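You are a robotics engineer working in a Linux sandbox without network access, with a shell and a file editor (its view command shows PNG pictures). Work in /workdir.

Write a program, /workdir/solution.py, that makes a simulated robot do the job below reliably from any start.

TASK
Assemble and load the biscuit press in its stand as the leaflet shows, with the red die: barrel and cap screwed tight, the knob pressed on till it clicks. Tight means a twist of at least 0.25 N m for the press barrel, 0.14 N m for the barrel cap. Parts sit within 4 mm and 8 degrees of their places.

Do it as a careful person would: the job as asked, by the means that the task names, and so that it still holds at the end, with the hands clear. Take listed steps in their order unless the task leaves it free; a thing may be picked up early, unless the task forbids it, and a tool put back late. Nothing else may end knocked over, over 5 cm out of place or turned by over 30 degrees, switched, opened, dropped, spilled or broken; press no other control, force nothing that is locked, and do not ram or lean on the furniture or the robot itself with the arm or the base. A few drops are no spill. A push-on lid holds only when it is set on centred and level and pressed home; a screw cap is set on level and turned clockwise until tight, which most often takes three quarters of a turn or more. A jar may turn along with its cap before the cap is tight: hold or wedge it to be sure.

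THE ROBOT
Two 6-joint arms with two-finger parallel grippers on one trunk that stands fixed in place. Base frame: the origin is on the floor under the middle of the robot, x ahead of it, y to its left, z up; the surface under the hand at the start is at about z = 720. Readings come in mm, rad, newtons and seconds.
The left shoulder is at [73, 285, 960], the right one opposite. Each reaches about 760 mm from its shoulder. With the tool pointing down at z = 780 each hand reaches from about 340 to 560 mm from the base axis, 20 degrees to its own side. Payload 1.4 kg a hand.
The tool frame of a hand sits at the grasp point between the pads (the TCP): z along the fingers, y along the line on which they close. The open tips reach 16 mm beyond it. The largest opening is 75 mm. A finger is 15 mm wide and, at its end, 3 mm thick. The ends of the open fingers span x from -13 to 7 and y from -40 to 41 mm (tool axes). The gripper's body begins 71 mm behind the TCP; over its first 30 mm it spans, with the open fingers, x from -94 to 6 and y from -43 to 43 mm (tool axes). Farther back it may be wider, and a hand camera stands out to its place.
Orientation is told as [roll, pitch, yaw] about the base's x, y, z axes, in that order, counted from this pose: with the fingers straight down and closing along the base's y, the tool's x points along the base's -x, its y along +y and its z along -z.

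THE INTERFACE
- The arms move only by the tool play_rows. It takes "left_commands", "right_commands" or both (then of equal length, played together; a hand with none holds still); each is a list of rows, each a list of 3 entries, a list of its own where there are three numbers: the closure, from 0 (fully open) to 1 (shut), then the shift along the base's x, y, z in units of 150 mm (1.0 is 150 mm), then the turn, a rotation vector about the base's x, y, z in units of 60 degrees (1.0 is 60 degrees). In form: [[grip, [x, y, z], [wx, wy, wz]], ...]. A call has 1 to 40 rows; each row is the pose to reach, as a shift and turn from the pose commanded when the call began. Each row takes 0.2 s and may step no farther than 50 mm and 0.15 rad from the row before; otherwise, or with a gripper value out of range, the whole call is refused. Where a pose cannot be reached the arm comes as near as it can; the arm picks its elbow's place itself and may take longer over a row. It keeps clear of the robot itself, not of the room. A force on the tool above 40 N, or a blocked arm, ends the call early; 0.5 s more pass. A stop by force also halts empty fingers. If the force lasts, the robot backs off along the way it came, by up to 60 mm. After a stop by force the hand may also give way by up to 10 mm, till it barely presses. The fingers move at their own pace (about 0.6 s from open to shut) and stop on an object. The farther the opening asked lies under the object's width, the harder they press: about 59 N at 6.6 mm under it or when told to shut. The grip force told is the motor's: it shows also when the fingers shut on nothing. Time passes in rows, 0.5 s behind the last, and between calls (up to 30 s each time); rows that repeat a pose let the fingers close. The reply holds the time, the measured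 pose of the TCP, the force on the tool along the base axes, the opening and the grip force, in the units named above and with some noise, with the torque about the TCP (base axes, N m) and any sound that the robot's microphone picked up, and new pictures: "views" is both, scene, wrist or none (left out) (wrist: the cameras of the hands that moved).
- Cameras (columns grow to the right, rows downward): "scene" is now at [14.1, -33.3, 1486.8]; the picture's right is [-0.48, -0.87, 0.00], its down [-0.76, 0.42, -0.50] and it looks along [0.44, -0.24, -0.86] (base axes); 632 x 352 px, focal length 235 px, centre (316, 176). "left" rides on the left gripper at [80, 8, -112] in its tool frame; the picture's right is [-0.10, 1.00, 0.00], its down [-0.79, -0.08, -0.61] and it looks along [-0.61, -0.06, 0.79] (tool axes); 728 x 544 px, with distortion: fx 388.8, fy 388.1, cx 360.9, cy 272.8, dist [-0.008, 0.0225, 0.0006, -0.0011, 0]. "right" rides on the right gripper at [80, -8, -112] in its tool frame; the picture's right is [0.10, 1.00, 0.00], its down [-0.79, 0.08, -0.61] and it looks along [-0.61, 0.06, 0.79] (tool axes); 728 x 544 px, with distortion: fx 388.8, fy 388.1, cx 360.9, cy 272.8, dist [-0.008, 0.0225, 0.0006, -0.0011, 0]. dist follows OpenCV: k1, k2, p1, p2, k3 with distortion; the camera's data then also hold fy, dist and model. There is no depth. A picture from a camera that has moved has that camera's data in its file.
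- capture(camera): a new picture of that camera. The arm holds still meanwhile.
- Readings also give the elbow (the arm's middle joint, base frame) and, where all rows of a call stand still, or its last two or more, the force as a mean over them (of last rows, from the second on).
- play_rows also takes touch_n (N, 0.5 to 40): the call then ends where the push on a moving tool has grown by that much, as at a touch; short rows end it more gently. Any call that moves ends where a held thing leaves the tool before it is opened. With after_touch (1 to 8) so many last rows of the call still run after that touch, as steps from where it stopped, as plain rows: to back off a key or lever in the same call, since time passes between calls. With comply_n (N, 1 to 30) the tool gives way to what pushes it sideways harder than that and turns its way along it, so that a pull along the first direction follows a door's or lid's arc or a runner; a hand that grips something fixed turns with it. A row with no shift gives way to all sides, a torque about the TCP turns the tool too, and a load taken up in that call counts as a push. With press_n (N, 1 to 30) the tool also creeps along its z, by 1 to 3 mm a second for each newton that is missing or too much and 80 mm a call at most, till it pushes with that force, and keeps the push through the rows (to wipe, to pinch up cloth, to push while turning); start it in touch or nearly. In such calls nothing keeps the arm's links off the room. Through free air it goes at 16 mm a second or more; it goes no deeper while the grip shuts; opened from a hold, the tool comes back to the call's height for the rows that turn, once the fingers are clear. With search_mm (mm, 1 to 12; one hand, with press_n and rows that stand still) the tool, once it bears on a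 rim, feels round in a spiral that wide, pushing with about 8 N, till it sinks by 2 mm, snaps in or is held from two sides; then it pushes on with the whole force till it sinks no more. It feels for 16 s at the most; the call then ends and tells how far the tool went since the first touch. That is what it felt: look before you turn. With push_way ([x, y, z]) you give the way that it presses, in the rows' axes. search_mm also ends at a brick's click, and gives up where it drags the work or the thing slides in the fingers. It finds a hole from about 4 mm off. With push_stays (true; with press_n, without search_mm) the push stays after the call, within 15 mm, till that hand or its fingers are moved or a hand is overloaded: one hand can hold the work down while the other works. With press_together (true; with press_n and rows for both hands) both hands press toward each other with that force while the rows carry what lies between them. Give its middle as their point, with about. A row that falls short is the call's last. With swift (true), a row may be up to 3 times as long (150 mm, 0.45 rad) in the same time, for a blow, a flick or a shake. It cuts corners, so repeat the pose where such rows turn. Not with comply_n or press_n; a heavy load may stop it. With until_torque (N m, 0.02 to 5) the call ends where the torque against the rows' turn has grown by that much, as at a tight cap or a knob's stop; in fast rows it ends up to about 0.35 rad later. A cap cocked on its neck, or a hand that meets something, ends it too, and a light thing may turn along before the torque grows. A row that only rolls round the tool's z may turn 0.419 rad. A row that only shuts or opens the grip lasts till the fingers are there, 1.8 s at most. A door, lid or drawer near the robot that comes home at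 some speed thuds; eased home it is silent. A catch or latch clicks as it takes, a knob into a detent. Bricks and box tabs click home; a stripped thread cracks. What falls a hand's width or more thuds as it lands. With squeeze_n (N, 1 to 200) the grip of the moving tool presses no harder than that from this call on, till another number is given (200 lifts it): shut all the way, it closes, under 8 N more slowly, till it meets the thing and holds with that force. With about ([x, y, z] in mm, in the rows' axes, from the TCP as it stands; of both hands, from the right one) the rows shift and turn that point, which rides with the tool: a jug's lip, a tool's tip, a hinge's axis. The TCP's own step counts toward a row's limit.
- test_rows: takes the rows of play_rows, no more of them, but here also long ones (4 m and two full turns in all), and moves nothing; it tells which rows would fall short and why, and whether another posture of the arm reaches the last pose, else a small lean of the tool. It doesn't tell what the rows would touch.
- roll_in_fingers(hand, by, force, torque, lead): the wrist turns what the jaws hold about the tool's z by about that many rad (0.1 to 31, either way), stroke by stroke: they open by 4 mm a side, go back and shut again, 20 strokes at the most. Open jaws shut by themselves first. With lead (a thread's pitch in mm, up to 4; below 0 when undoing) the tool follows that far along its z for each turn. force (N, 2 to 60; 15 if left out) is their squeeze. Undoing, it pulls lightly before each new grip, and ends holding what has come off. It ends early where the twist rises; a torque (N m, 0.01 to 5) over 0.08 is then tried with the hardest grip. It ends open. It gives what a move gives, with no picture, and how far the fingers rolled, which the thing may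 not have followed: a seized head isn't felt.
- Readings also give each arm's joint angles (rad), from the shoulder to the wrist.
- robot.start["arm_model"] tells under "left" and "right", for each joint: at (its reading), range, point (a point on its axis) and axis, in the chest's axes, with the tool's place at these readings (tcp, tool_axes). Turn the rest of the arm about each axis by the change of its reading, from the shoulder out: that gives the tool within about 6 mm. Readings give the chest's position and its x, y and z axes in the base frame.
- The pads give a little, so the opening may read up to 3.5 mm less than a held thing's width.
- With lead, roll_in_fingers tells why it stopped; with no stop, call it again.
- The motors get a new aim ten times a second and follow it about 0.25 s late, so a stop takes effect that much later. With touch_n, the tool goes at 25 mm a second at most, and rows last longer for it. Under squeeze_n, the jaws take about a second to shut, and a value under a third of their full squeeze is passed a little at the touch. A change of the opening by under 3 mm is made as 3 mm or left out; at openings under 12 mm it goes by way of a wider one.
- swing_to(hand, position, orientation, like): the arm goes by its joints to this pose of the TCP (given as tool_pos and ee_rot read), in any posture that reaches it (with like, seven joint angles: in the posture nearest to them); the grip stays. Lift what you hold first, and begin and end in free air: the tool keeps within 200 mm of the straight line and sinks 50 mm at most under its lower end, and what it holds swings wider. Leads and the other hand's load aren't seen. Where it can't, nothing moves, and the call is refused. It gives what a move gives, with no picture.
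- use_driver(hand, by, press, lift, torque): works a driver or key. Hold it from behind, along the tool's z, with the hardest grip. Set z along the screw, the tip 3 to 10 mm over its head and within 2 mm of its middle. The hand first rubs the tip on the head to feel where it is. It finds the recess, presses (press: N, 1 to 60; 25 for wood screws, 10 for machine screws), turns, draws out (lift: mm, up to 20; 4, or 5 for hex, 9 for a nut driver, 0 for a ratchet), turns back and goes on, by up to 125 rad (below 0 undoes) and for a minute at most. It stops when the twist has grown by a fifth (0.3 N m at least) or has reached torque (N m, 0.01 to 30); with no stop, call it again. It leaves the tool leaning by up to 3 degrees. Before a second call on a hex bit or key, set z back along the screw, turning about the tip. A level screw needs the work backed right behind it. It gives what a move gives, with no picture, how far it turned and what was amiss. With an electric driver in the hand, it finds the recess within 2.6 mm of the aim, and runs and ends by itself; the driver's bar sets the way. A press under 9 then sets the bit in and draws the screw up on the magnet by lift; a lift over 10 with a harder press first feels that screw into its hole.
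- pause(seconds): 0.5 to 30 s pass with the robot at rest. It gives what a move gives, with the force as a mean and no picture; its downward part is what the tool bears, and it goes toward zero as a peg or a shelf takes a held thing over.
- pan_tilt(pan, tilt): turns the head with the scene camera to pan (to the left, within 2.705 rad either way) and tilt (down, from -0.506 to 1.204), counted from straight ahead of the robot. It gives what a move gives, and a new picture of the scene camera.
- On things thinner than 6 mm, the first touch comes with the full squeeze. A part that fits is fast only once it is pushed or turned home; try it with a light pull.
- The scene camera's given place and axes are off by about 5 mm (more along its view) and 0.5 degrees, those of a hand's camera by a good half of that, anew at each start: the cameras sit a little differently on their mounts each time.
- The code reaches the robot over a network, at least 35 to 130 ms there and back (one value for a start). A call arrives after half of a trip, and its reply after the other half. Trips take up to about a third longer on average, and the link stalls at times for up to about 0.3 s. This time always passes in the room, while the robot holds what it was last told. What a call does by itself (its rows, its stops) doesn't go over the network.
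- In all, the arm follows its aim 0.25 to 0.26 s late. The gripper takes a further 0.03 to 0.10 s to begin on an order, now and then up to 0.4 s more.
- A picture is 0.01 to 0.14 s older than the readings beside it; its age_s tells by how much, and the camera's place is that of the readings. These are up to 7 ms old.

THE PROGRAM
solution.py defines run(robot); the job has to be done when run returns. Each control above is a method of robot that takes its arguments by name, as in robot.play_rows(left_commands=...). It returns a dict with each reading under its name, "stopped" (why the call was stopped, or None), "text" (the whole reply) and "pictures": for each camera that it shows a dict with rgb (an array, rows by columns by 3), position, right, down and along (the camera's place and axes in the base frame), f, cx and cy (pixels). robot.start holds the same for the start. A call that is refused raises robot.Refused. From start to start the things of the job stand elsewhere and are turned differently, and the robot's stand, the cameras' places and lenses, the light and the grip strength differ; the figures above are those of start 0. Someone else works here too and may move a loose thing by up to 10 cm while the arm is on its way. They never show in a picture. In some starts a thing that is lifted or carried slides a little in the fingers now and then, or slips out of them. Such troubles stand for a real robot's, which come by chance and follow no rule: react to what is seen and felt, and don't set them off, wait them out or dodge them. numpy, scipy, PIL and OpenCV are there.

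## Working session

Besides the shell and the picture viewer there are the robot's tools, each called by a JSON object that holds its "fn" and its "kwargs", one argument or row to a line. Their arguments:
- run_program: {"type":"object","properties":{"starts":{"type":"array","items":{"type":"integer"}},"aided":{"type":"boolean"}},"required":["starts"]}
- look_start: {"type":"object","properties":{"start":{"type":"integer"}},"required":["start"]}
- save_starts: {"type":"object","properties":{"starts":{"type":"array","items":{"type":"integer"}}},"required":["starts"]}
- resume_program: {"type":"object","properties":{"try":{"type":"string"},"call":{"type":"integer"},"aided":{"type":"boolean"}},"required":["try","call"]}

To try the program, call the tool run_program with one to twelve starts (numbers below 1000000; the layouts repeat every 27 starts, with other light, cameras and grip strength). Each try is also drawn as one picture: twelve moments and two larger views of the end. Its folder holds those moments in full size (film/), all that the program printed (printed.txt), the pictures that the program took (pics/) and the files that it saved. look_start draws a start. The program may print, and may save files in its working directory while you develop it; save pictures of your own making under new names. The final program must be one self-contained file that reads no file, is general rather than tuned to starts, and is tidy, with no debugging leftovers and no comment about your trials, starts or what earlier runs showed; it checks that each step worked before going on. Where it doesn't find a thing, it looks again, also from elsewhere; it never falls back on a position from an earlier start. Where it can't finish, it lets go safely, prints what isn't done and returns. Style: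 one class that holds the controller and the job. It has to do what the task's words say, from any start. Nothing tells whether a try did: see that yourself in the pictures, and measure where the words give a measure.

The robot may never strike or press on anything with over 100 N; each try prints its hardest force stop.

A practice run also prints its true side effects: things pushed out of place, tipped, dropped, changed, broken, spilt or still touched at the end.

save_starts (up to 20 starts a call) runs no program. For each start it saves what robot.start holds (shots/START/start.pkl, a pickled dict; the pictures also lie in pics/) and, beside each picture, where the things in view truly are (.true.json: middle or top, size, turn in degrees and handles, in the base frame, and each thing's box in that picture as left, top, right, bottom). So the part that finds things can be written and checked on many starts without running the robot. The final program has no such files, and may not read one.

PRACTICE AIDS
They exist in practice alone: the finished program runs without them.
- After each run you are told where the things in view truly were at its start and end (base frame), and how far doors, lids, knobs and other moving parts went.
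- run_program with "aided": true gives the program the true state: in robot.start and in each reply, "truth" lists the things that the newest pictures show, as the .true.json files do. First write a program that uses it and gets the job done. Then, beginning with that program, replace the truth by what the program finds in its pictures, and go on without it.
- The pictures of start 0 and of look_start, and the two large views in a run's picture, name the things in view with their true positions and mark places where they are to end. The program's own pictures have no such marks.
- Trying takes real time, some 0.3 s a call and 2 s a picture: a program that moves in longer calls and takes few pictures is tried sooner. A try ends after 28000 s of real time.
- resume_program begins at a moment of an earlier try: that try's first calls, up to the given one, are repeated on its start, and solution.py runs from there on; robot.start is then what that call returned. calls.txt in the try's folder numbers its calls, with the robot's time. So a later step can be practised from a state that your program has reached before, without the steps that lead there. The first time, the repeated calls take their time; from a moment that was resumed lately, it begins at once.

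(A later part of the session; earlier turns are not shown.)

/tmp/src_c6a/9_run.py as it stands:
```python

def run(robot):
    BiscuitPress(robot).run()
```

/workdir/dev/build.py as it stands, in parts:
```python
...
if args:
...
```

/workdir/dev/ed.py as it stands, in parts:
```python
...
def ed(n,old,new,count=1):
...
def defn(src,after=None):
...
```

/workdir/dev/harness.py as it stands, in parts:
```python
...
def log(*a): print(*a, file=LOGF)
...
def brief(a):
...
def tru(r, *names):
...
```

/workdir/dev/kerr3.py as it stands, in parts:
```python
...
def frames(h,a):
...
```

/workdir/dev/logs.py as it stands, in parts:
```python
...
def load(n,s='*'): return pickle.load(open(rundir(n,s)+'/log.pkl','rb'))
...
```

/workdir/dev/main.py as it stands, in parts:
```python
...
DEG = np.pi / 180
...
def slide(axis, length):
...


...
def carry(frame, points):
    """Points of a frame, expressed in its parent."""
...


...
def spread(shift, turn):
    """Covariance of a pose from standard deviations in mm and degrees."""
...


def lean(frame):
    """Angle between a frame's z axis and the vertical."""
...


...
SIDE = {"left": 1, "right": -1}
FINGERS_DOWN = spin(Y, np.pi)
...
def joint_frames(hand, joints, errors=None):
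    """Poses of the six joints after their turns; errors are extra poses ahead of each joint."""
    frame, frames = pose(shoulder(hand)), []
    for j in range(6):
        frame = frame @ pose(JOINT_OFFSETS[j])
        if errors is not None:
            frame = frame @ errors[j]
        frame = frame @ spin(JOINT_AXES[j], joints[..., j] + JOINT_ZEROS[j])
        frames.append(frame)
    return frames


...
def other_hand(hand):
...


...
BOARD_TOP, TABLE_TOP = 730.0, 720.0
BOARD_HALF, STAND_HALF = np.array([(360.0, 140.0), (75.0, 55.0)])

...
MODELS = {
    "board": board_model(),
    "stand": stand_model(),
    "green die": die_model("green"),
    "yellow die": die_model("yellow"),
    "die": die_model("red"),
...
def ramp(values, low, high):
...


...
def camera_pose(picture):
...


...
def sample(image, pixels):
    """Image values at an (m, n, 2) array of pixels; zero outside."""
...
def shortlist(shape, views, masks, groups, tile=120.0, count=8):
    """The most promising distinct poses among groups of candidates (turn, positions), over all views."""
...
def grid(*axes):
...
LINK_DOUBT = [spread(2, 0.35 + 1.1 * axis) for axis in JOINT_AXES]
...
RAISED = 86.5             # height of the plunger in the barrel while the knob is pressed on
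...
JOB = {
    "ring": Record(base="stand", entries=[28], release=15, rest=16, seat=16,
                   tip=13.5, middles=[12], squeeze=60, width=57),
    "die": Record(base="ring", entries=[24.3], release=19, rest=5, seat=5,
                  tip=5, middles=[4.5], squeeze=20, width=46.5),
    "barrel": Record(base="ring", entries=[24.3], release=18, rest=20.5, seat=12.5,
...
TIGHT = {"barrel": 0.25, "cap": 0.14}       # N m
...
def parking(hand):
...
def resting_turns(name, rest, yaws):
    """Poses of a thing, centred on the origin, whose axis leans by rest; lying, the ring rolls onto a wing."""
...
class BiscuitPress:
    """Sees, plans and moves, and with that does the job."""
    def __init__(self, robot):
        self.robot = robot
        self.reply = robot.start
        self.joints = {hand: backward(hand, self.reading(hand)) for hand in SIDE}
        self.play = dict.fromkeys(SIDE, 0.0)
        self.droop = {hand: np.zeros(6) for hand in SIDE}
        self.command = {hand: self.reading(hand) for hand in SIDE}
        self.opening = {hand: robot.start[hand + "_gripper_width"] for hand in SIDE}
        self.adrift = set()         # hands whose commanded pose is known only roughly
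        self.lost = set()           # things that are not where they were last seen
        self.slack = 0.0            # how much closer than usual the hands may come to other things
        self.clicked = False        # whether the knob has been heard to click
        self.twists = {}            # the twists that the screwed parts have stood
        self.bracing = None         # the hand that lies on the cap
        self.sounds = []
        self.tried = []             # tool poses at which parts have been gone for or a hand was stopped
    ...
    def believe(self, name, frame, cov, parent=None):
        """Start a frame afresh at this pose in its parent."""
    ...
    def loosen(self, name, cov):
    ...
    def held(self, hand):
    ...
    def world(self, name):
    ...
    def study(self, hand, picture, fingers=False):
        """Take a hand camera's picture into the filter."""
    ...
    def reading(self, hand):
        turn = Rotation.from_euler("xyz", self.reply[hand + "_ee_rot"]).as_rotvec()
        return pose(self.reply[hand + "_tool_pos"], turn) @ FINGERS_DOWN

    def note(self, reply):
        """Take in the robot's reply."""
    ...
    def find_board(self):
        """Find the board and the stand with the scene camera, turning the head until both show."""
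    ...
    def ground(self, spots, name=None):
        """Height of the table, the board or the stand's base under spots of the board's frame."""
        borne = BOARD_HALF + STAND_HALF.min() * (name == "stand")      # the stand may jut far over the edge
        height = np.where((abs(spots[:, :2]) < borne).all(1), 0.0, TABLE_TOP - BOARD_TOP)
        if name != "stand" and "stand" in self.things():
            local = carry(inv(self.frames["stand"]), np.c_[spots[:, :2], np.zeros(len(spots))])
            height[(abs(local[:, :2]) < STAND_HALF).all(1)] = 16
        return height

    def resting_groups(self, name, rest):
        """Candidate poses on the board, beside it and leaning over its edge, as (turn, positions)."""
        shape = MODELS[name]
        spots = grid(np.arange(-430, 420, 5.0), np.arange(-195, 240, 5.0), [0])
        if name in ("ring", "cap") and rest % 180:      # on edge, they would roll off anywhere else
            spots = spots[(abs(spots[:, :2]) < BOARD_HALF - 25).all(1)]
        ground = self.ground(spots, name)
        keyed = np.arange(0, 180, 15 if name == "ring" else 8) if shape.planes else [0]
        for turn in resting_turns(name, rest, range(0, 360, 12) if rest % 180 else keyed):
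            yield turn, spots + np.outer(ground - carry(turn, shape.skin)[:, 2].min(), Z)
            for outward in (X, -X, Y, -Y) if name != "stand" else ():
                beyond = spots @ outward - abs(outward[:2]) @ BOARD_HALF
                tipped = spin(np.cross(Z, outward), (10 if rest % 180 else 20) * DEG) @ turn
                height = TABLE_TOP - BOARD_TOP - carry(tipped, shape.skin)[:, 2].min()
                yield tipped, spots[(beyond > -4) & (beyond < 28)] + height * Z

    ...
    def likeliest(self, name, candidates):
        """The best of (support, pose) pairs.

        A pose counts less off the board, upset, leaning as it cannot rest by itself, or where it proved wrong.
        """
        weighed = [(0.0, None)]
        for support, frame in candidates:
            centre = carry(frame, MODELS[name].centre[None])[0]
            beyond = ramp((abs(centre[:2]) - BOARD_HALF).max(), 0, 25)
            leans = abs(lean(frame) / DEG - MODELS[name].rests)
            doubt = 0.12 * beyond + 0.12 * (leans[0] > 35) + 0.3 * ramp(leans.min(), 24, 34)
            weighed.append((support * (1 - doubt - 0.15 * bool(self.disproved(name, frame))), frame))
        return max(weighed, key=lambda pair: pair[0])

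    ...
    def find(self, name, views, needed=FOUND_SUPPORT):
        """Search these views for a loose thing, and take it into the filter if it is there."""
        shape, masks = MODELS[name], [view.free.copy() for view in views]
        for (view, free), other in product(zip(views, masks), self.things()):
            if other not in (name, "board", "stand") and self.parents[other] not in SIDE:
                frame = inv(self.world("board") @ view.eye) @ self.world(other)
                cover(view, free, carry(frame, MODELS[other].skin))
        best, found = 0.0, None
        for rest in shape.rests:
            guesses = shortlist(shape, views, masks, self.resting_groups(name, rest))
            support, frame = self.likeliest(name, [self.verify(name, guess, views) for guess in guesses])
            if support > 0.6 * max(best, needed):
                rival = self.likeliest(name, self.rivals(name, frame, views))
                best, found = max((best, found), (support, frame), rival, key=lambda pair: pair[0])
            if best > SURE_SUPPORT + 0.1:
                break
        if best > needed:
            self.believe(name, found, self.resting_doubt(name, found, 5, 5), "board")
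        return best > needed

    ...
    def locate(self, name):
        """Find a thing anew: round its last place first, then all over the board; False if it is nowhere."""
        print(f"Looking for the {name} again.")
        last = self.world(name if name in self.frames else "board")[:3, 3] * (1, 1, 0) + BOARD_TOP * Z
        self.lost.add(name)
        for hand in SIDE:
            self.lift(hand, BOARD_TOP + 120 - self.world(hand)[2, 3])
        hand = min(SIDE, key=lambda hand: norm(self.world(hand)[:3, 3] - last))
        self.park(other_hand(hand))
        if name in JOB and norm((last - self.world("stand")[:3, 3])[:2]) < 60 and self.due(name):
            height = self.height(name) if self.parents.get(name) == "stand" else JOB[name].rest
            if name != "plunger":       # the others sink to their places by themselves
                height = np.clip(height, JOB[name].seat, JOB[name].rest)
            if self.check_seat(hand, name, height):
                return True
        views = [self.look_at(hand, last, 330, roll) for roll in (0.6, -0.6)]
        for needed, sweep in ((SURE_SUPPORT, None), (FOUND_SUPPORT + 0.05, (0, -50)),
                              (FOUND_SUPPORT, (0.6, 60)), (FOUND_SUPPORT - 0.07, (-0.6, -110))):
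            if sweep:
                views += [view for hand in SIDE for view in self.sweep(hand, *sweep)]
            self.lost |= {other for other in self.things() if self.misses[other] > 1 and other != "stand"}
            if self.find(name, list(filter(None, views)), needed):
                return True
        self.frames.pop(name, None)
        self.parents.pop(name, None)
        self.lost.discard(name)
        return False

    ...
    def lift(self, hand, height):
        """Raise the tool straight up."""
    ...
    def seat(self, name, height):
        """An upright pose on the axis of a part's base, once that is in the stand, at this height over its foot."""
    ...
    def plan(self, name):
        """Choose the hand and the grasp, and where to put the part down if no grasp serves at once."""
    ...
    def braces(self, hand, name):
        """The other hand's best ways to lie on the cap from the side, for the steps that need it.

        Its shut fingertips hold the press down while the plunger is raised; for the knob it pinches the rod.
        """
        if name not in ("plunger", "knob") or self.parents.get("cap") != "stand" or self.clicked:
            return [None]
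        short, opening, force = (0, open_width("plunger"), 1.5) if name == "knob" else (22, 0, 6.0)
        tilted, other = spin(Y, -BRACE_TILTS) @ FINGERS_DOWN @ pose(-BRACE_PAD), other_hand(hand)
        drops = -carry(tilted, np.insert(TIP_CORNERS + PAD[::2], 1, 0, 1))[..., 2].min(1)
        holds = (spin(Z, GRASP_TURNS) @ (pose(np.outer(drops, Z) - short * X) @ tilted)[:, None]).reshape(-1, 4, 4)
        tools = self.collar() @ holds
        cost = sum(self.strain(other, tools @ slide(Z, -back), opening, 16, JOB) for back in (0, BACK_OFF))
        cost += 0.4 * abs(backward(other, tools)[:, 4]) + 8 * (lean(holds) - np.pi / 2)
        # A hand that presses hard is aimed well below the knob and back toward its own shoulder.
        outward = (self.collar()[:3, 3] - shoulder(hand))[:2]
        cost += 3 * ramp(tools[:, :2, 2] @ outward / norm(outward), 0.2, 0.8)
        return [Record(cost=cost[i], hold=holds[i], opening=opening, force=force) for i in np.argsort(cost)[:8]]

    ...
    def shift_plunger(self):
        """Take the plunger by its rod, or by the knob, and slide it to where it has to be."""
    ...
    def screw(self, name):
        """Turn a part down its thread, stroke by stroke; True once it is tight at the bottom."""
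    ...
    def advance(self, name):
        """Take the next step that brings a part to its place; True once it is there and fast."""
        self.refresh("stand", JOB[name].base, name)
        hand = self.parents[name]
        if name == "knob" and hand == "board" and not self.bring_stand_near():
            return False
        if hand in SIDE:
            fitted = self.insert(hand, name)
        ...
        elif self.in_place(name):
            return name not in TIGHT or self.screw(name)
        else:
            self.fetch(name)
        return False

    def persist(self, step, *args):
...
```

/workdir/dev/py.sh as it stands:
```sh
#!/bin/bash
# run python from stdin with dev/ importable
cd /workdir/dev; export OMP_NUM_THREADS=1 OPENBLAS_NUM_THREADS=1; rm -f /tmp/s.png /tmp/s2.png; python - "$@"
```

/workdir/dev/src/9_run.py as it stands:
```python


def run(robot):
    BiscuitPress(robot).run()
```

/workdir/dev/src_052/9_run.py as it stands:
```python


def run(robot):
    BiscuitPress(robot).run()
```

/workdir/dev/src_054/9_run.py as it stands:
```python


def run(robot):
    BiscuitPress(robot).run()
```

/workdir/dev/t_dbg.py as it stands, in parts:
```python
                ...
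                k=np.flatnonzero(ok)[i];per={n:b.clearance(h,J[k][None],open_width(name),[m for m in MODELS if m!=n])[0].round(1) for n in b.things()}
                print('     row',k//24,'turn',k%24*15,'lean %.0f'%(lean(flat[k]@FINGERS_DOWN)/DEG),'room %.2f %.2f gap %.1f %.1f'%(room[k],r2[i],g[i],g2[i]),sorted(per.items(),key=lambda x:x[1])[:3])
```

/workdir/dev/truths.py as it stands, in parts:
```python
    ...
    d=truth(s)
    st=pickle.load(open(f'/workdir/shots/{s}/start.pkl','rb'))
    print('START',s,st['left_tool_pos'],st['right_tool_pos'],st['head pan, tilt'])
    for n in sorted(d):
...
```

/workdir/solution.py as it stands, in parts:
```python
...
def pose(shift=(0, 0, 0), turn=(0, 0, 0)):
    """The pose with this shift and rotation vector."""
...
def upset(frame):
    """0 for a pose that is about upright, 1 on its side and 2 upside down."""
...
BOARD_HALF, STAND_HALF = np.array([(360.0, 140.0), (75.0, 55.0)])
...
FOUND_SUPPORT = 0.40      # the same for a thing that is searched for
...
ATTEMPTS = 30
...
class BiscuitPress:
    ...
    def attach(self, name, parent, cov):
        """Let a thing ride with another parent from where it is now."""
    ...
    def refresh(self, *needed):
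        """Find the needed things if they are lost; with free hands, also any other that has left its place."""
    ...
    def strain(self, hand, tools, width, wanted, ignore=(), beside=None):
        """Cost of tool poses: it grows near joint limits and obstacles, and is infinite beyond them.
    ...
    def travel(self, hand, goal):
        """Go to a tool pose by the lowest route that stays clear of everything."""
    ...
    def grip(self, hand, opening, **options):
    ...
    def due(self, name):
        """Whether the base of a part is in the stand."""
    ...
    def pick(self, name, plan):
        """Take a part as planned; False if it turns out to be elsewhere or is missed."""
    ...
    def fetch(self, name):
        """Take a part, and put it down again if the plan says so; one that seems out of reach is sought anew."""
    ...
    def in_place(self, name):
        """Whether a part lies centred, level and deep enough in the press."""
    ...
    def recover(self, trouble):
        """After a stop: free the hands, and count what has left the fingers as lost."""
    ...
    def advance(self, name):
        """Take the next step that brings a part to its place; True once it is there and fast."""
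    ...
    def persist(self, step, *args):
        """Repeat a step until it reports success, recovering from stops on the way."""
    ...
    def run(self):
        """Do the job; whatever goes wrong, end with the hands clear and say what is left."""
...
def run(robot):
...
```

```bash
cd /workdir/dev; ./py.sh <<'E'
from ed import *
ed(2,'''BOARD_HALF, STAND_HALF = np.array([(360.0, 140.0), (75.0, 55.0)])''','''BOARD_HALF, STAND_HALF, BLOCKS_HALF = np.array([(360.0, 140.0), (75.0, 55.0), (48.0, 34.0)])''')
ed(5,'''Height of the table, the board or the stand's base under''','''Height of the table, the board or the stand under''')
ed(5,'''            height[(abs(local[:, :2]) < STAND_HALF).all(1)] = 16
''','''            for half, top in ((STAND_HALF, 16), (BLOCKS_HALF, 28)):
                height[(abs(local[:, :2]) < half).all(1)] = top
''')
defn('''
    def propped_groups(self, name):
        """Candidate poses on and round the stand, each tilted so that the thing lies lowest."""
        shape = MODELS[name]
        spots = grid(*(np.arange(-half, half, 5.0) for half in STAND_HALF + shape.size), [0])
        spots = carry(self.frames["stand"], spots)
        relief = self.ground(grid(*2 * [np.arange(-600.0, 600)], [0]), name).reshape(1200, -1).T.astype(np.float32)
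        for yaw in range(0, 360, 12):
            turns = np.array([resting_turns(name, tilt, [yaw])[0] for tilt in range(0, 181, 10)])
            heights = [(sample(relief, (spots[:, None] + skin)[..., :2] + 600) - skin[:, 2]).max(1)
                       for skin in carry(turns, shape.skin)]
            for turn, before, height, after in zip(turns[1:], heights, heights[1:], heights[2:]):
                yield turn, (spots + np.outer(height, Z))[(height < before) & (height < after)]
''',after='resting_groups')
ed(5,'''            doubt = 0.12 * beyond + 0.12 * (leans[0] > 35) + 0.3 * ramp(leans.min(), 24, 34)
''','''            propped = self.ground(carry(frame, MODELS[name].skin), name).max() > 0
            doubt = 0.12 * beyond + 0.12 * (leans[0] > 35) + 0.3 * ramp(leans.min(), 24, 34) * (not propped)
''')
ed(5,'''        for rest in shape.rests:
            guesses = shortlist(shape, views, masks, self.resting_groups(name, rest))
''','''        searches = [self.resting_groups(name, rest) for rest in shape.rests]
        for groups in searches + [self.propped_groups(name)] * (name in JOB):
            guesses = shortlist(shape, views, masks, groups)
''')
# search with the fingers out of the view; doubt the arms when the stand is missing
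ed(5,'''            self.lift(hand, BOARD_TOP + 120 - self.world(hand)[2, 3])
''','''            self.lift(hand, BOARD_TOP + 120 - self.world(hand)[2, 3])
            if not self.held(hand):
                self.opening[hand] = 75
            if name == "stand":
                self.doubt_arm(hand)
''')
defn('''
    def doubt_arm(self, hand):
        """Let the next pictures calibrate an arm anew."""
        for j in range(6):
            self.loosen((hand, j), 0.3 * LINK_DOUBT[j])
''',after='loosen')
ed(8,'''            for j in range(6):
                self.loosen((view.camera[0], j), 0.3 * LINK_DOUBT[j])
''','''            self.doubt_arm(view.camera[0])
''')
E
grep -n "plunger_offset\|shift_plunger" src/*.py; sed -n '/def advance/,/def persist/p' src/9_run.py
```

```text
src/8_job.py:285:    def plunger_offset(self):
src/8_job.py:295:        self.shove(hand, slide(Z, self.plunger_offset()) @ start)
src/8_job.py:298:    def shift_plunger(self):
src/8_job.py:478:        elif name == "knob" and abs(self.plunger_offset()) > 3:
src/8_job.py:479:            self.shift_plunger()
```

```bash
cd /workdir/dev; ./py.sh <<'E'
from ed import *
defn('''
    def plunger_offset(self):
        """How far the plunger has to rise: clear of the dough while the knob is due, else onto the dough."""
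        self.clicked &= self.parents.get("knob") == "stand"
        if self.clicked:
            self.believe("plunger", self.frames["knob"] @ slide(Z, -JOB["knob"].seat), spread(0.3, 0.3), "stand")
        return (RAISED if self.awaits_knob() else JOB["plunger"].seat) - self.height("plunger")
''')
defn('''
    def awaits_knob(self):
        return self.parents.get("cap") == "stand" and not self.clicked
''',after='due')
ed(7,'''if name not in ("plunger", "knob") or self.parents.get("cap") != "stand" or self.clicked:''','''if name not in ("plunger", "knob") or not self.awaits_knob():''')
ed(8,'''            return name not in TIGHT or self.screw(name)
''','''            return name not in TIGHT or self.screw(name)
        elif name == "plunger" and hand == "stand" and self.height(name) < JOB[name].entries[0] - 3:
            self.loosen(name, spread((1, 1, 3), 2))
            self.shift_plunger()        # pulled out, it would take the press along
''')
E
python build.py; cat > t_unlogged.py <<'E'
"rebuild a filter state from the pictures of a run without log"
from rl import *
import json
def rebuild(d,start,inpress,widths={}):
    st=pickle.load(open(f'/workdir/shots/{start}/start.pkl','rb'))
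    files=sorted((f for f in glob.glob(f'/workdir/runs/{d}/pics/*.png') if '/000' not in f),key=lambda f:int(f.split('/')[-1].split('_')[0]))
    P={int(f.split('/')[-1].split('_')[0]):f for f in files}
    def pic(f): return {**json.load(open(f[:-3]+'json')),'rgb':np.array(Image.open(f).convert('RGB'))}
    R=Record(start=st,pan_tilt=lambda **k:{**st,'pictures':{'scene':pic(files[0])}});b=BiscuitPress(R);mount={h:b.frames[h,'camera'].copy() for h in SIDE}
    b.find_board()
    def setp(r,h,t): r[h+'_tool_pos']=t[:3,3];r[h+'_ee_rot']=Rotation.from_matrix((t@FINGERS_DOWN)[:3,:3]).as_euler('xyz')
    def look(n,fingers=False,w=75):
        h=P[n].split('_')[-1][:-4];p=pic(P[n]);r=dict(st);setp(r,h,camera_pose(p)@inv(mount[h]));setp(r,other_hand(h),parking(other_hand(h)));r[h+'_gripper_width']=w
        b.note(r);return b.study(h,p,fingers)
    ns=list(P)[1:11];views=[look(n,i%5<2) for i,n in enumerate(ns)]
    for name in MODELS:
        if name not in b.frames and name not in inpress: b.find(name,views)
    for name in inpress: b.believe(name,inv(b.world('stand'))@b.seat(name,JOB[name].seat),spread(1,1),'stand')
    return b,look,P
E
timeout 560 ./py.sh <<'E'
from t_unlogged import *
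b,look,P=rebuild('054_start151',151,['ring','die','barrel','dough'])
b.lost.add('plunger')
views=[look(n,w=34 if 'right' in P[n] else 75) for n in P if n>=330]
b.robot=None;pickle.dump((b.__dict__,views),open('/tmp/b151.pkl','wb'))
V=BiscuitPress.verify
for k in (2,8,14):
    t=time.time();sc=[];b.verify=lambda *a:(sc.append(V(b,*a)),sc[-1])[1];b.lost.add('plunger')
    print(k,b.find('plunger',views[:k]),time.time()-t);sc.sort(key=lambda x:-x[0]);B=b.world('board')
    for s,f in sc[:4]: print('    %.2f %.2f'%(s,b.likeliest('plunger',[(s,f)])[0]),carry(B@f,MODELS['plunger'].centre[None])[0],'lean %.0f'%(lean(f)/DEG),flush=True)
print(b.world('stand')[:3,3])
p=b.plan('plunger');print(p.cost,p.hand,p.grasp)
E
```

```text
2 True 13.484691858291626
    0.53 0.47 [ 523.  -196.6  750. ] lean 90
    0.46 0.40 [ 538.5 -220.3  772. ] lean 37
    0.39 0.35 [ 536.3 -219.4  772.9] lean 66
    0.39 0.34 [ 514.8 -173.8  744.8] lean 101
8 True 30.314368724822998
    0.56 0.50 [ 522.2 -196.9  751.6] lean 90
    0.39 0.34 [ 519.9 -198.5  743.9] lean 106
    0.39 0.34 [ 539.2 -218.3  769.1] lean 37
    0.36 0.31 [ 514.4 -175.8  745.9] lean 94
14 True 33.190804958343506
    0.57 0.50 [ 521.5 -197.3  752.4] lean 91
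    0.41 0.36 [ 512.6 -176.2  750.7] lean 94
    0.40 0.35 [ 519.4 -174.1  739.8] lean 98
    0.38 0.33 [ 514.9 -175.3  746.2] lean 95
[ 575.  -148.6  729.5]
9.930881925317333 right [[-0.3  0.4 -0.8 11.4]
 [-0.2 -0.9 -0.4  5.5]
 [-0.9  0.1  0.4 33.5]
 [ 0.   0.   0.   1. ]]
```

```bash
cd /workdir/dev; ./py.sh <<'E'
import pickle
keys=[tuple(round(x) for x in pickle.load(open(f'/workdir/shots/{s}/start.pkl','rb'))['left_tool_pos']) for s in (127,151)];print(keys)
open('x_drop.py','w').write('''
PLAIN = %r
def grab(b, name):
    b.refresh('stand', name)
    if b.parents[name] in SIDE: return True
    if b.parents[name] == 'stand' and b.in_place(name): raise RuntimeError('fell into place')
    if upset(b.world(name)) == 0 and not b.due(name) and np.isfinite((p := b.plan(name)).cost): b.pick(name, p)
    else: b.fetch(name)
    return False
def drop(b, name, rng):
    hand = b.parents[name]; S = b.world('stand')[:3, 3]
    for _ in range(300):
        a, r = rng.uniform(0, 7), rng.uniform(30 if name in ('ring', 'die') else 60, 100)
        at = pose(S + (r * np.cos(a), r * np.sin(a), rng.uniform(50, 110)), Z * rng.uniform(0, 7)) @ pose(turn=rng.normal(0, .15, 3))
        tool = at @ inv(b.frames[name])
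        if (abs((inv(b.world('board')) @ at)[:2, 3]) < BOARD_HALF - 60).all() and b.strain(hand, tool[None], 75, 16, [name])[0] < 3: break
    else: raise RuntimeError('no drop spot')
    b.travel(hand, tool); b.attach(name, 'board', spread(1, 1)); b.lost.add(name)
    b.grip(hand, 75); b.note(b.robot.pause(seconds=2))
_find = BiscuitPress.find
def find(b, name, views, needed=FOUND_SUPPORT):
    ok = _find(b, name, views, needed)
    if name in JOB and 'knob' in b.frames: log('   FOUND' if ok else '   NOTFOUND', name, ok and brief(b.world(name) @ pose(MODELS[name].centre)), tru(b.reply, name), 'stand', brief(b.world('stand')), tru(b.reply, 'stand'))
    return ok
BiscuitPress.find = find
def put(b, name): return b.in_place(name) or b.advance(name)
def last_truth(b, name, lo):
    return next((t for c in b.robot.calls[lo + 1:] if c[2].get('pictures') and (t := tru(c[2], name))), 'unseen')
def body(b):
    global ATTEMPTS
    if min(norm(np.subtract(b.reply['left_tool_pos'], k)) for k in PLAIN) < 3: return b.run()
    rng = np.random.default_rng(abs(int(10 * sum(b.reply['left_tool_pos']))))
    b.persist(b.survey); b.persist(b.secure, 'barrel'); JOB['plunger'].release = 80; ATTEMPTS = 8
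    for name, count in dict(ring=1, die=1, barrel=rng.integers(2), dough=1, plunger=2, cap=2, knob=2).items():
        lo = b.robot.n
        try:
            b.persist(grab, b, name)
            for _ in range(count):
                drop(b, name, rng); lo = b.robot.n; b.phantoms[name].clear()
                b.persist(grab, b, name); print('RECOVERED', name, lo, b.robot.n, last_truth(b, name, lo))
            if b.due(name) and name not in ('cap', 'knob'): b.persist(put, b, name)
            else: b.persist(b.withdraw)
        except (RuntimeError, InterruptedError) as e:
            print('FAILED', name, lo, b.robot.n, e, last_truth(b, name, lo))
            if isinstance(e, InterruptedError): b.recover(str(e))
            b.persist(b.withdraw)
    b.persist(b.withdraw); print('done')
'''%keys)
E
cd /workdir; python dev/build.py x_drop; python -c "import ast;ast.parse(open('solution.py').read())"
```

```text
[(302, 147, 1021), (303, 392, 949)]
```

{"fn": "run_program", "kwargs": {
  "starts": [127,151,27,30,32,51,48,53],
  "aided": true
}}

```text
start 127: the program ran to its end; ended at 1181 s after 525 calls; force stops 0; side effects: none; picture: runs/056_start127/film.png
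truly, at the start (base frame, mm): press stand middle [481.0, 103.0, 744.0], turned -125.0 degrees; winged nose ring middle [424.0, 355.0, 742.0], turned 177.0 degrees; flower die middle [446.0, 254.0, 734.0], turned -75.0 degrees; dough log middle [505.0, -30.0, 765.0], turned -156.0 degrees; plunger middle [715.0, -251.0, 758.0], turned -158.0 degrees; press barrel middle [679.0, 93.0, 757.0], turned -34.0 degrees; barrel cap middle [546.0, -160.0, 739.0], turned -169.0 degrees; plunger knob middle [440.0, -196.0, 744.0], turned 19.0 degrees; white prep board middle [546.0, 35.0, 725.0], turned -88.0 degrees; clover die middle [541.0, 300.0, 734.0], turned -88.0 degrees; ring die middle [622.0, 278.0, 734.0], turned -88.0 degrees
truly, at the end (base frame, mm): press stand middle [481.0, 103.0, 744.0], turned -125.0 degrees; winged nose ring middle [481.0, 104.0, 758.0], turned -126.0 degrees; plunger middle [481.0, 104.0, 862.0], turned -121.0 degrees; press barrel middle [481.0, 104.0, 809.0], turned 118.0 degrees; barrel cap middle [481.0, 104.0, 857.0], turned 75.0 degrees; plunger knob middle [481.0, 104.0, 898.0], turned -21.0 degrees; sugared doughnut middle [578.0, -519.0, 888.0]; clover die middle [541.0, 300.0, 734.0], turned -88.0 degrees; sugared doughnut middle [580.0, -638.0, 888.0]; doughnut tray middle [625.0, -580.0, 878.0], turned -90.0 degrees; cooking apple middle [521.0, -474.0, 666.0], turned -8.0 degrees; sugared doughnut middle [670.0, -521.0, 888.0]
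truly, parts that move: pasta roller crank turns from 0 (shut) to 360 (open) degrees: -0 at the start, -0 to -0 on the way, -0 at the end; cooking apple basket slides from 0 (shut) to 250 (open) mm: 0 at the start, 0 to 0 on the way, 0 at the end
Recovering from a stop: stopped in row 4 (left hand): the held thing left the tool; the commanded pose is now the measured one.
Looking for the barrel again.
The press is assembled and loaded: the barrel stood 0.71 N m, the cap stood 0.47 N m, and the knob clicked.

start 151: the program ran to its end; ended at 1252 s after 581 calls; force stops 0; side effects: none; picture: runs/056_start151/film.png
truly, at the start (base frame, mm): press stand middle [564.0, -151.0, 744.0], turned 136.0 degrees; winged nose ring middle [442.0, 33.0, 742.0], turned 4.0 degrees; flower die middle [364.0, -44.0, 734.0], turned -99.0 degrees; dough log middle [515.0, -432.0, 765.0], turned 8.0 degrees; plunger middle [386.0, -184.0, 763.0], turned -64.0 degrees; press barrel middle [561.0, 18.0, 757.0], turned -69.0 degrees; barrel cap middle [595.0, -307.0, 737.0], turned -47.0 degrees; plunger knob middle [386.0, -388.0, 744.0], turned 38.0 degrees; white prep board middle [454.0, -96.0, 725.0], turned -92.0 degrees; clover die middle [470.0, 168.0, 734.0], turned -92.0 degrees; ring die middle [549.0, 140.0, 734.0], turned -92.0 degrees; cooking apple middle [421.0, -624.0, 666.0], turned -8.0 degrees
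truly, at the end (base frame, mm): press stand middle [564.0, -151.0, 744.0], turned 136.0 degrees; winged nose ring middle [565.0, -151.0, 758.0], turned -45.0 degrees; plunger middle [565.0, -152.0, 862.0], turned -86.0 degrees; press barrel middle [565.0, -151.0, 809.0], turned -158.0 degrees; barrel cap middle [565.0, -151.0, 857.0], turned 153.0 degrees; plunger knob middle [565.0, -152.0, 898.0], turned 26.0 degrees; sugared doughnut middle [478.0, -669.0, 888.0]; clover die middle [470.0, 168.0, 734.0], turned -92.0 degrees; white prep board middle [454.0, -96.0, 725.0], turned -92.0 degrees; sugared doughnut middle [570.0, -671.0, 888.0]; ring die middle [549.0, 140.0, 734.0], turned -92.0 degrees; cooking apple middle [421.0, -624.0, 666.0], turned -8.0 degrees
truly, parts that move: pasta roller crank turns from 0 (shut) to 360 (open) degrees: -0 at the start, -0 to -0 on the way, -0 at the end; cooking apple basket slides from 0 (shut) to 250 (open) mm: 0 at the start, 0 to 0 on the way, 0 at the end; pasta roller front roll turns from 0 (shut) to 360 (open) degrees: 0 at the start, 0 to 0 on the way, 0 at the end
Recovering from a stop: stopped in row 4 (right hand): the held thing left the tool; the commanded pose is now the measured one.
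Looking for the die again.
The press is assembled and loaded: the barrel stood 0.60 N m, the cap stood 0.53 N m, and the knob clicked.

start 27: the program ran to its end; ended at 1979 s after 803 calls; force stops 0; side effects: none; picture: runs/056_start27/film.png
truly, at the start (base frame, mm): press stand middle [442.0, -84.0, 744.0], turned -93.0 degrees; winged nose ring middle [384.0, 39.0, 742.0], turned 2.0 degrees; flower die middle [336.0, 129.0, 734.0], turned 169.0 degrees; dough log middle [389.0, -201.0, 765.0], turned -147.0 degrees; plunger middle [325.0, -392.0, 763.0], turned -177.0 degrees; press barrel middle [561.0, -61.0, 757.0], turned -162.0 degrees; barrel cap middle [488.0, -455.0, 737.0], turned -56.0 degrees; plunger knob middle [525.0, -244.0, 744.0], turned -163.0 degrees; white prep board middle [462.0, -85.0, 725.0], turned -93.0 degrees; clover die middle [479.0, 179.0, 734.0], turned -93.0 degrees; ring die middle [558.0, 151.0, 734.0], turned -93.0 degrees
truly, at the end (base frame, mm): press stand middle [442.0, -84.0, 744.0], turned -93.0 degrees; winged nose ring middle [443.0, -84.0, 758.0], turned -93.0 degrees; plunger middle [443.0, -84.0, 871.0], turned 71.0 degrees; press barrel middle [443.0, -84.0, 816.0], turned 123.0 degrees; barrel cap middle [426.0, -294.0, 739.0], turned 79.0 degrees; plunger knob middle [437.0, 65.0, 744.0], turned 44.0 degrees; sugared doughnut middle [478.0, -669.0, 888.0]; clover die middle [479.0, 179.0, 734.0], turned -93.0 degrees; sugared doughnut middle [570.0, -671.0, 888.0]; ring die middle [558.0, 151.0, 734.0], turned -93.0 degrees; white prep board middle [462.0, -85.0, 725.0], turned -93.0 degrees; cooking apple middle [421.0, -624.0, 666.0], turned -8.0 degrees
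truly, parts that move: pasta roller crank turns from 0 (shut) to 360 (open) degrees: -0 at the start, -0 to -0 on the way, -0 at the end; cooking apple basket slides from 0 (shut) to 250 (open) mm: 0 at the start, 0 to 0 on the way, 0 at the end
Looking for the ring again.
Looking for the barrel again.
Looking for the ring again.
Recovering from a stop: stopped in row 4 (left hand): the held thing left the tool; the commanded pose is now the measured one.
Looking for the ring again.
RECOVERED ring 52 89 ri[554 72 742 y16 t0]
Looking for the die again.
Looking for the barrel again.
RECOVERED die 121 146 di[429 -140 760 y80 t27]
Looking for the barrel again.
RECOVERED barrel 196 211 ba[363 68 757 y-177 t90]
Looking for the dough again.
RECOVERED dough 249 290 do[509 63 750 y-11 t90]
Looking for the plunger again.
Looking for the cap again.
Recovering from a stop: stopped in row 4 (left hand): the held thing left the tool; the commanded pose is now the measured one.
Looking for the plunger again.
RECOVERED plunger 320 435 pl[378 -236 744 y9 t107]
Looking for the plunger again.
RECOVERED plunger 438 515 pl[579 -104 744 y30 t107]
Looking for the cap again.
RECOVERED cap 567 612 ca[422 78 739 y-3 t180]
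Looking for the cap again.
RECOVERED cap 616 633 ca[416 28 739 y-115 t0]
Looking for the knob again.
RECOVERED knob 659 698 kn[527 49 746 y-77 t69]
Looking for the knob again.
Looking for the knob again.
RECOVERED knob 701 793 kn[627 -96 734 y134 t180]
done

start 30: the program ran to its end; ended at 2694 s after 930 calls; force stops 0; side effects: press knob on the floor; picture: runs/056_start30/film.png
truly, at the start (base frame, mm): press stand middle [419.0, -108.0, 744.0], turned -92.0 degrees; winged nose ring middle [374.0, 34.0, 742.0], turned -125.0 degrees; flower die middle [345.0, 208.0, 734.0], turned 113.0 degrees; dough log middle [429.0, -335.0, 765.0], turned -103.0 degrees; plunger middle [348.0, -222.0, 763.0], turned -124.0 degrees; press barrel middle [532.0, -6.0, 757.0], turned 60.0 degrees; barrel cap middle [525.0, -241.0, 739.0], turned 9.0 degrees; plunger knob middle [551.0, -126.0, 744.0], turned -156.0 degrees; white prep board middle [439.0, -109.0, 725.0], turned -92.0 degrees; clover die middle [452.0, 156.0, 734.0], turned -92.0 degrees; ring die middle [531.0, 129.0, 734.0], turned -92.0 degrees
truly, at the end (base frame, mm): press stand middle [420.0, -108.0, 744.0], turned -92.0 degrees; winged nose ring middle [468.0, -301.0, 742.0], turned 42.0 degrees; flower die middle [522.0, -352.0, 734.0], turned -153.0 degrees; dough log middle [404.0, -257.0, 765.0], turned -48.0 degrees; plunger middle [341.0, -346.0, 744.0], turned -61.0 degrees; press barrel middle [514.0, 55.0, 780.0], turned 171.0 degrees; barrel cap middle [526.0, -198.0, 739.0], turned 158.0 degrees; sugared doughnut middle [428.0, -669.0, 888.0]; clover die middle [452.0, 156.0, 734.0], turned -92.0 degrees; sugared doughnut middle [520.0, -671.0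, 888.0]; white prep board middle [440.0, -109.0, 725.0], turned -92.0 degrees; doughnut tray middle [475.0, -730.0, 878.0], turned -90.0 degrees; cooking apple middle [371.0, -624.0, 666.0], turned -8.0 degrees; ring die middle [531.0, 129.0, 734.0], turned -92.0 degrees
truly, parts that move: pasta roller crank turns from 0 (shut) to 360 (open) degrees: -0 at the start, -0 to -0 on the way, -0 at the end; cooking apple basket slides from 0 (shut) to 250 (open) mm: 0 at the start, 0 to 0 on the way, 0 at the end; pasta roller front roll turns from 0 (shut) to 360 (open) degrees: 0 at the start, 0 to 0 on the way, 0 at the end; pasta roller back roll turns from 0 (shut) to 360 (open) degrees: -0 at the start, -0 to -0 on the way, -0 at the end
Looking for the ring again.
Looking for the barrel again.
FAILED ring 38 132 it failed at every attempt ri[516 -54 759 y-136 t90]
Looking for the die again.
RECOVERED die 147 164 di[407 -7 734 y35 t0]
Looking for the barrel again.
Looking for the ring again.
Looking for the plunger again.
Looking for the dough again.
Looking for the ring again.
RECOVERED barrel 211 300 ba[394 -260 757 y-32 t90]
Recovering from a stop: the barrel did not come to rest.
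Recovering from a stop: the barrel did not come to rest.
Looking for the dough again.
Looking for the barrel again.
Recovering from a stop: stopped in row 4 (right hand): the held thing left the tool; the commanded pose is now the measured one.
Looking for the dough again.
RECOVERED dough 343 428 do[504 2 750 y59 t90]
Looking for the plunger again.
Looking for the plunger again.
Recovering from a stop: stopped in row 11 (right hand): the held thing left the tool; the commanded pose is now the measured one.
Looking for the plunger again.
Looking for the plunger again.
FAILED plunger 452 708 it failed at every attempt pl[248 -35 734 y-75 t107]
Looking for the cap again.
RECOVERED cap 724 740 ca[343 -183 748 y-148 t17]
Looking for the cap again.
Looking for the plunger again.
RECOVERED cap 743 852 ca[561 -70 739 y171 t180]
Looking for the knob again.
Looking for the knob again.
FAILED knob 882 929 the knob was not found kn[335 -177 14 y-134 t180]
done

start 32: the program ran to its end; ended at 1722 s after 572 calls; force stops 0; side effects: press plunger on the floor; press barrel is still touched; press knob is still touched; picture: runs/056_start32/film.png
truly, at the start (base frame, mm): press stand middle [450.0, 0.0, 744.0], turned -105.0 degrees; winged nose ring middle [268.0, 139.0, 741.0], turned 87.0 degrees; flower die middle [270.0, 308.0, 734.0], turned -82.0 degrees; dough log middle [512.0, -272.0, 765.0], turned 65.0 degrees; plunger middle [445.0, -216.0, 763.0], turned 95.0 degrees; press barrel middle [449.0, 228.0, 757.0], turned -8.0 degrees; barrel cap middle [309.0, -87.0, 739.0], turned -113.0 degrees; plunger knob middle [375.0, -176.0, 744.0], turned 22.0 degrees; white prep board middle [415.0, 55.0, 725.0], turned -88.0 degrees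; clover die middle [411.0, 320.0, 734.0], turned -88.0 degrees; ring die middle [491.0, 298.0, 734.0], turned -88.0 degrees; biscuit press leaflet middle [764.0, 195.0, 1005.0], turned -88.0 degrees; pasta roller crank middle [753.0, -195.0, 928.0], turned to -0.0 degrees (shut 0.0, open 360.0)
truly, at the end (base frame, mm): press stand middle [450.0, 0.0, 744.0], turned -105.0 degrees; winged nose ring middle [450.0, 1.0, 758.0], turned 76.0 degrees; flower die middle [451.0, 1.0, 754.0], turned -180.0 degrees; dough log middle [324.0, 27.0, 765.0], turned 107.0 degrees; plunger middle [202.0, -68.0, 59.0], turned 49.0 degrees; press barrel middle [191.0, 38.0, 766.0], turned 34.0 degrees; barrel cap middle [352.0, 112.0, 739.0], turned -31.0 degrees; sugared doughnut middle [428.0, -519.0, 888.0]; clover die middle [411.0, 320.0, 734.0], turned -88.0 degrees; sugared doughnut middle [520.0, -521.0, 888.0]; doughnut tray middle [475.0, -580.0, 878.0], turned -90.0 degrees; sugared doughnut middle [430.0, -638.0, 888.0]; ring die middle [491.0, 298.0, 734.0], turned -88.0 degrees; cooking apple middle [371.0, -474.0, 666.0], turned -8.0 degrees; cooking apple middle [379.0, -567.0, 666.0], turned -29.0 degrees; cooking apple middle [485.0, -467.0, 666.0], turned 2.0 degrees
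truly, parts that move: pasta roller crank turns from 0 (shut) to 360 (open) degrees: -0 at the start, -0 to -0 on the way, -0 at the end; cooking apple basket slides from 0 (shut) to 250 (open) mm: 0 at the start, 0 to 0 on the way, 0 at the end; pasta roller back roll turns from 0 (shut) to 360 (open) degrees: -0 at the start, -0 to -0 on the way, -0 at the end
Looking for the ring again.
RECOVERED ring 41 66 ri[465 87 756 y-113 t20]
Looking for the die again.
Looking for the barrel again.
RECOVERED die 103 129 di[374 -1 743 y164 t23]
Looking for the barrel again.
Looking for the barrel again.
FAILED barrel 160 251 the barrel was not found ba[204 36 768 y45 t155]
Looking for the dough again.
RECOVERED dough 267 305 do[367 -121 750 y-1 t90]
Looking for the plunger again.
RECOVERED plunger 331 395 pl[250 212 738 y83 t96]
Looking for the plunger again.
FAILED plunger 398 443 the plunger was not found pl[201 -68 59 y49 t106]
Looking for the dough again.
Looking for the cap again.
RECOVERED cap 463 480 ca[378 -74 748 y-35 t18]
Looking for the cap again.
RECOVERED cap 483 500 ca[370 -76 748 y-73 t18]
Looking for the knob again.
FAILED knob 524 571 the knob was not found kn[100 -35 158 y-69 t90]
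done

start 51: the program ran to its end; ended at 1718 s after 603 calls; force stops 0; side effects: press plunger on the floor; press knob on the floor; press plunger was dropped, not set down; press dough was dropped, not set down; picture: runs/056_start51/film.png
truly, at the start (base frame, mm): press stand middle [461.0, -52.0, 744.0], turned -68.0 degrees; winged nose ring middle [573.0, 132.0, 742.0], turned -153.0 degrees; flower die middle [357.0, 80.0, 734.0], turned -84.0 degrees; dough log middle [582.0, -136.0, 765.0], turned -123.0 degrees; plunger middle [520.0, -284.0, 763.0], turned -118.0 degrees; press barrel middle [339.0, 304.0, 757.0], turned -83.0 degrees; barrel cap middle [337.0, -270.0, 739.0], turned -73.0 degrees; plunger knob middle [328.0, -124.0, 744.0], turned 170.0 degrees; clover die middle [482.0, 304.0, 734.0], turned -91.0 degrees; sugared doughnut middle [478.0, -519.0, 888.0]; ring die middle [561.0, 277.0, 734.0], turned -91.0 degrees; sugared doughnut middle [570.0, -521.0, 888.0]; doughnut tray middle [525.0, -580.0, 878.0], turned -90.0 degrees; cooking apple middle [421.0, -474.0, 666.0], turned -8.0 degrees; sugared doughnut middle [480.0, -638.0, 888.0]; cooking apple middle [535.0, -467.0, 666.0], turned 2.0 degrees
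truly, at the end (base frame, mm): press stand middle [461.0, -52.0, 744.0], turned -68.0 degrees; winged nose ring middle [461.0, -52.0, 758.0], turned 112.0 degrees; dough log middle [148.0, -162.0, 66.0], turned -168.0 degrees; plunger middle [190.0, -165.0, 13.0], turned -151.0 degrees; press barrel middle [461.0, -52.0, 816.0], turned -175.0 degrees; barrel cap middle [437.0, -231.0, 739.0], turned -41.0 degrees; sugared doughnut middle [478.0, -519.0, 888.0]; clover die middle [482.0, 304.0, 734.0], turned -91.0 degrees; sugared doughnut middle [570.0, -521.0, 888.0]; doughnut tray middle [525.0, -580.0, 878.0], turned -90.0 degrees; sugared doughnut middle [480.0, -638.0, 888.0]; cooking apple middle [421.0, -474.0, 666.0], turned -8.0 degrees; ring die middle [561.0, 277.0, 734.0], turned -91.0 degrees; sugared doughnut middle [571.0, -638.0, 888.0]; cooking apple middle [429.0, -567.0, 666.0], turned -29.0 degrees; cooking apple middle [535.0, -467.0, 666.0], turned 2.0 degrees
truly, parts that move: pasta roller crank turns from 0 (shut) to 360 (open) degrees: -0 at the start, -0 to -0 on the way, -0 at the end; cooking apple basket slides from 0 (shut) to 250 (open) mm: 0 at the start, 0 to 0 on the way, 0 at the end
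Looking for the ring again.
RECOVERED ring 63 81 ri[512 74 742 y131 t0]
Looking for the die again.
RECOVERED die 124 140 di[386 -104 734 y155 t180]
Looking for the dough again.
FAILED dough 198 244 the dough was not found do[148 -162 66 y-168 t90]
Looking for the knob again.
Looking for the plunger again.
Looking for the plunger again.
Looking for the plunger again.
Looking for the plunger again.
Looking for the plunger again.
FAILED plunger 307 468 the plunger was not found pl[190 -165 13 y-151 t107]
Looking for the cap again.
RECOVERED cap 484 526 ca[392 80 739 y146 t180]
Looking for the cap again.
RECOVERED cap 530 547 ca[428 -126 753 y100 t30]
Looking for the knob again.
FAILED knob 557 602 the knob was not found kn[497 -1128 18 y-61 t90]
done

start 48: the program ran to its end; ended at 1599 s after 626 calls; force stops 0; side effects: press dough on the floor; picture: runs/056_start48/film.png
truly, at the start (base frame, mm): press stand middle [541.0, 60.0, 744.0], turned -139.0 degrees; winged nose ring middle [250.0, 112.0, 742.0], turned -29.0 degrees; flower die middle [335.0, 18.0, 734.0], turned -120.0 degrees; dough log middle [400.0, 102.0, 765.0], turned 86.0 degrees; plunger middle [587.0, -73.0, 763.0], turned -147.0 degrees; press barrel middle [394.0, -42.0, 757.0], turned 167.0 degrees; barrel cap middle [430.0, 205.0, 739.0], turned -156.0 degrees; plunger knob middle [666.0, -182.0, 744.0], turned -145.0 degrees; ring die middle [309.0, 296.0, 734.0], turned -45.0 degrees; clover die middle [234.0, 257.0, 734.0], turned -45.0 degrees; white prep board middle [417.0, 65.0, 725.0], turned -45.0 degrees; biscuit press leaflet middle [629.0, 416.0, 1006.0], turned -44.0 degrees
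truly, at the end (base frame, mm): press stand middle [541.0, 60.0, 744.0], turned -139.0 degrees; winged nose ring middle [540.0, 60.0, 758.0], turned 41.0 degrees; plunger middle [541.0, 60.0, 868.0], turned -19.0 degrees; press barrel middle [540.0, 60.0, 816.0], turned -166.0 degrees; barrel cap middle [375.0, 22.0, 739.0], turned 111.0 degrees; plunger knob middle [356.0, 214.0, 744.0], turned 137.0 degrees; ring die middle [309.0, 296.0, 734.0], turned -45.0 degrees; clover die middle [234.0, 257.0, 734.0], turned -45.0 degrees; biscuit press leaflet middle [629.0, 416.0, 1006.0], turned -44.0 degrees; white prep board middle [417.0, 65.0, 725.0], turned -45.0 degrees
truly, parts that move: pasta roller crank turns from 0 (shut) to 360 (open) degrees: -0 at the start, -0 to -0 on the way, -0 at the end; cooking apple basket slides from 0 (shut) to 250 (open) mm: 0 at the start, 0 to 0 on the way, 0 at the end
Looking for the ring again.
RECOVERED ring 37 52 ri[465 116 742 y29 t0]
Looking for the die again.
RECOVERED die 85 100 di[469 120 734 y-89 t0]
Looking for the barrel again.
Looking for the barrel again.
RECOVERED barrel 132 149 ba[457 104 780 y-111 t0]
Looking for the dough again.
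FAILED dough 176 217 the dough was not found do[184 -191 20 y154 t90]
Looking for the plunger again.
RECOVERED plunger 234 283 pl[579 -113 744 y-137 t107]
Looking for the plunger again.
Looking for the cap again.
Looking for the plunger again.
RECOVERED plunger 287 360 pl[443 163 744 y-135 t107]
Looking for the cap again.
RECOVERED cap 412 429 ca[460 104 739 y138 t0]
Looking for the cap again.
RECOVERED cap 432 447 ca[443 12 739 y-120 t0]
Looking for the knob again.
Looking for the knob again.
RECOVERED knob 471 544 kn[464 148 744 y122 t180]
Looking for the knob again.
Looking for the knob again.
RECOVERED knob 547 616 kn[449 81 744 y-74 t180]
done

start 53: the program ran to its end; ended at 2021 s after 763 calls; force stops 0; side effects: press barrel on the floor; picture: runs/056_start53/film.png
truly, at the start (base frame, mm): press stand middle [542.0, -115.0, 744.0], turned 155.0 degrees; winged nose ring middle [303.0, -105.0, 742.0], turned -73.0 degrees; flower die middle [446.0, 132.0, 734.0], turned -13.0 degrees; dough log middle [381.0, -417.0, 765.0], turned 73.0 degrees; plunger middle [457.0, -289.0, 763.0], turned 178.0 degrees; press barrel middle [359.0, 272.0, 757.0], turned 124.0 degrees; barrel cap middle [300.0, -358.0, 739.0], turned -19.0 degrees; plunger knob middle [377.0, -190.0, 744.0], turned -3.0 degrees; white prep board middle [428.0, -62.0, 725.0], turned -90.0 degrees; clover die middle [434.0, 203.0, 734.0], turned -90.0 degrees; ring die middle [514.0, 178.0, 734.0], turned -90.0 degrees; sugared doughnut middle [428.0, -619.0, 888.0]; sugared doughnut middle [520.0, -621.0, 888.0]
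truly, at the end (base frame, mm): press stand middle [542.0, -115.0, 744.0], turned 155.0 degrees; winged nose ring middle [542.0, -115.0, 758.0], turned -26.0 degrees; flower die middle [543.0, -115.0, 754.0], turned 103.0 degrees; dough log middle [340.0, 178.0, 765.0], turned -91.0 degrees; plunger middle [367.0, 1.0, 743.0], turned -22.0 degrees; press barrel middle [41.0, -2545.0, 27.0], turned -88.0 degrees; barrel cap middle [428.0, -210.0, 739.0], turned 2.0 degrees; plunger knob middle [368.0, -89.0, 744.0], turned -159.0 degrees; sugared doughnut middle [428.0, -619.0, 888.0]; clover die middle [434.0, 203.0, 734.0], turned -90.0 degrees; doughnut tray middle [475.0, -680.0, 878.0], turned -90.0 degrees; cooking apple middle [371.0, -574.0, 666.0], turned -8.0 degrees; sugared doughnut middle [430.0, -738.0, 888.0]; ring die middle [514.0, 178.0, 734.0], turned -90.0 degrees; white prep board middle [428.0, -62.0, 725.0], turned -90.0 degrees; cooking apple middle [485.0, -567.0, 666.0], turned 2.0 degrees
truly, parts that move: pasta roller crank turns from 0 (shut) to 360 (open) degrees: -0 at the start, -0 to -0 on the way, -0 at the end; pasta roller front roll turns from 0 (shut) to 360 (open) degrees: 0 at the start, 0 to 0 on the way, 0 at the end; pasta roller back roll turns from 0 (shut) to 360 (open) degrees: -0 at the start, -0 to -0 on the way, -0 at the end; cooking apple basket slides from 0 (shut) to 250 (open) mm: 0 at the start, 0 to 0 on the way, 0 at the end
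Looking for the ring again.
RECOVERED ring 61 77 ri[452 -137 754 y0 t18]
Looking for the die again.
RECOVERED die 106 127 di[377 -149 734 y169 t0]
Looking for the knob again.
Looking for the barrel again.
Looking for the barrel again.
FAILED barrel 165 257 the barrel was not found ba[27 -2075 27 y92 t90]
Looking for the dough again.
RECOVERED dough 273 312 do[409 -49 750 y-104 t90]
Looking for the plunger again.
RECOVERED plunger 338 353 pl[499 -194 763 y-158 t0]
Looking for the plunger again.
Looking for the plunger again.
FAILED plunger 356 562 it failed at every attempt pl[412 -233 744 y58 t107]
Looking for the cap again.
RECOVERED cap 577 593 ca[438 -101 748 y-48 t18]
Looking for the cap again.
RECOVERED cap 596 656 ca[454 -213 739 y-117 t180]
Looking for the knob again.
RECOVERED knob 679 715 kn[411 -253 748 y-78 t90]
Looking for the knob again.
RECOVERED knob 719 754 kn[455 51 746 y-149 t69]
done
```

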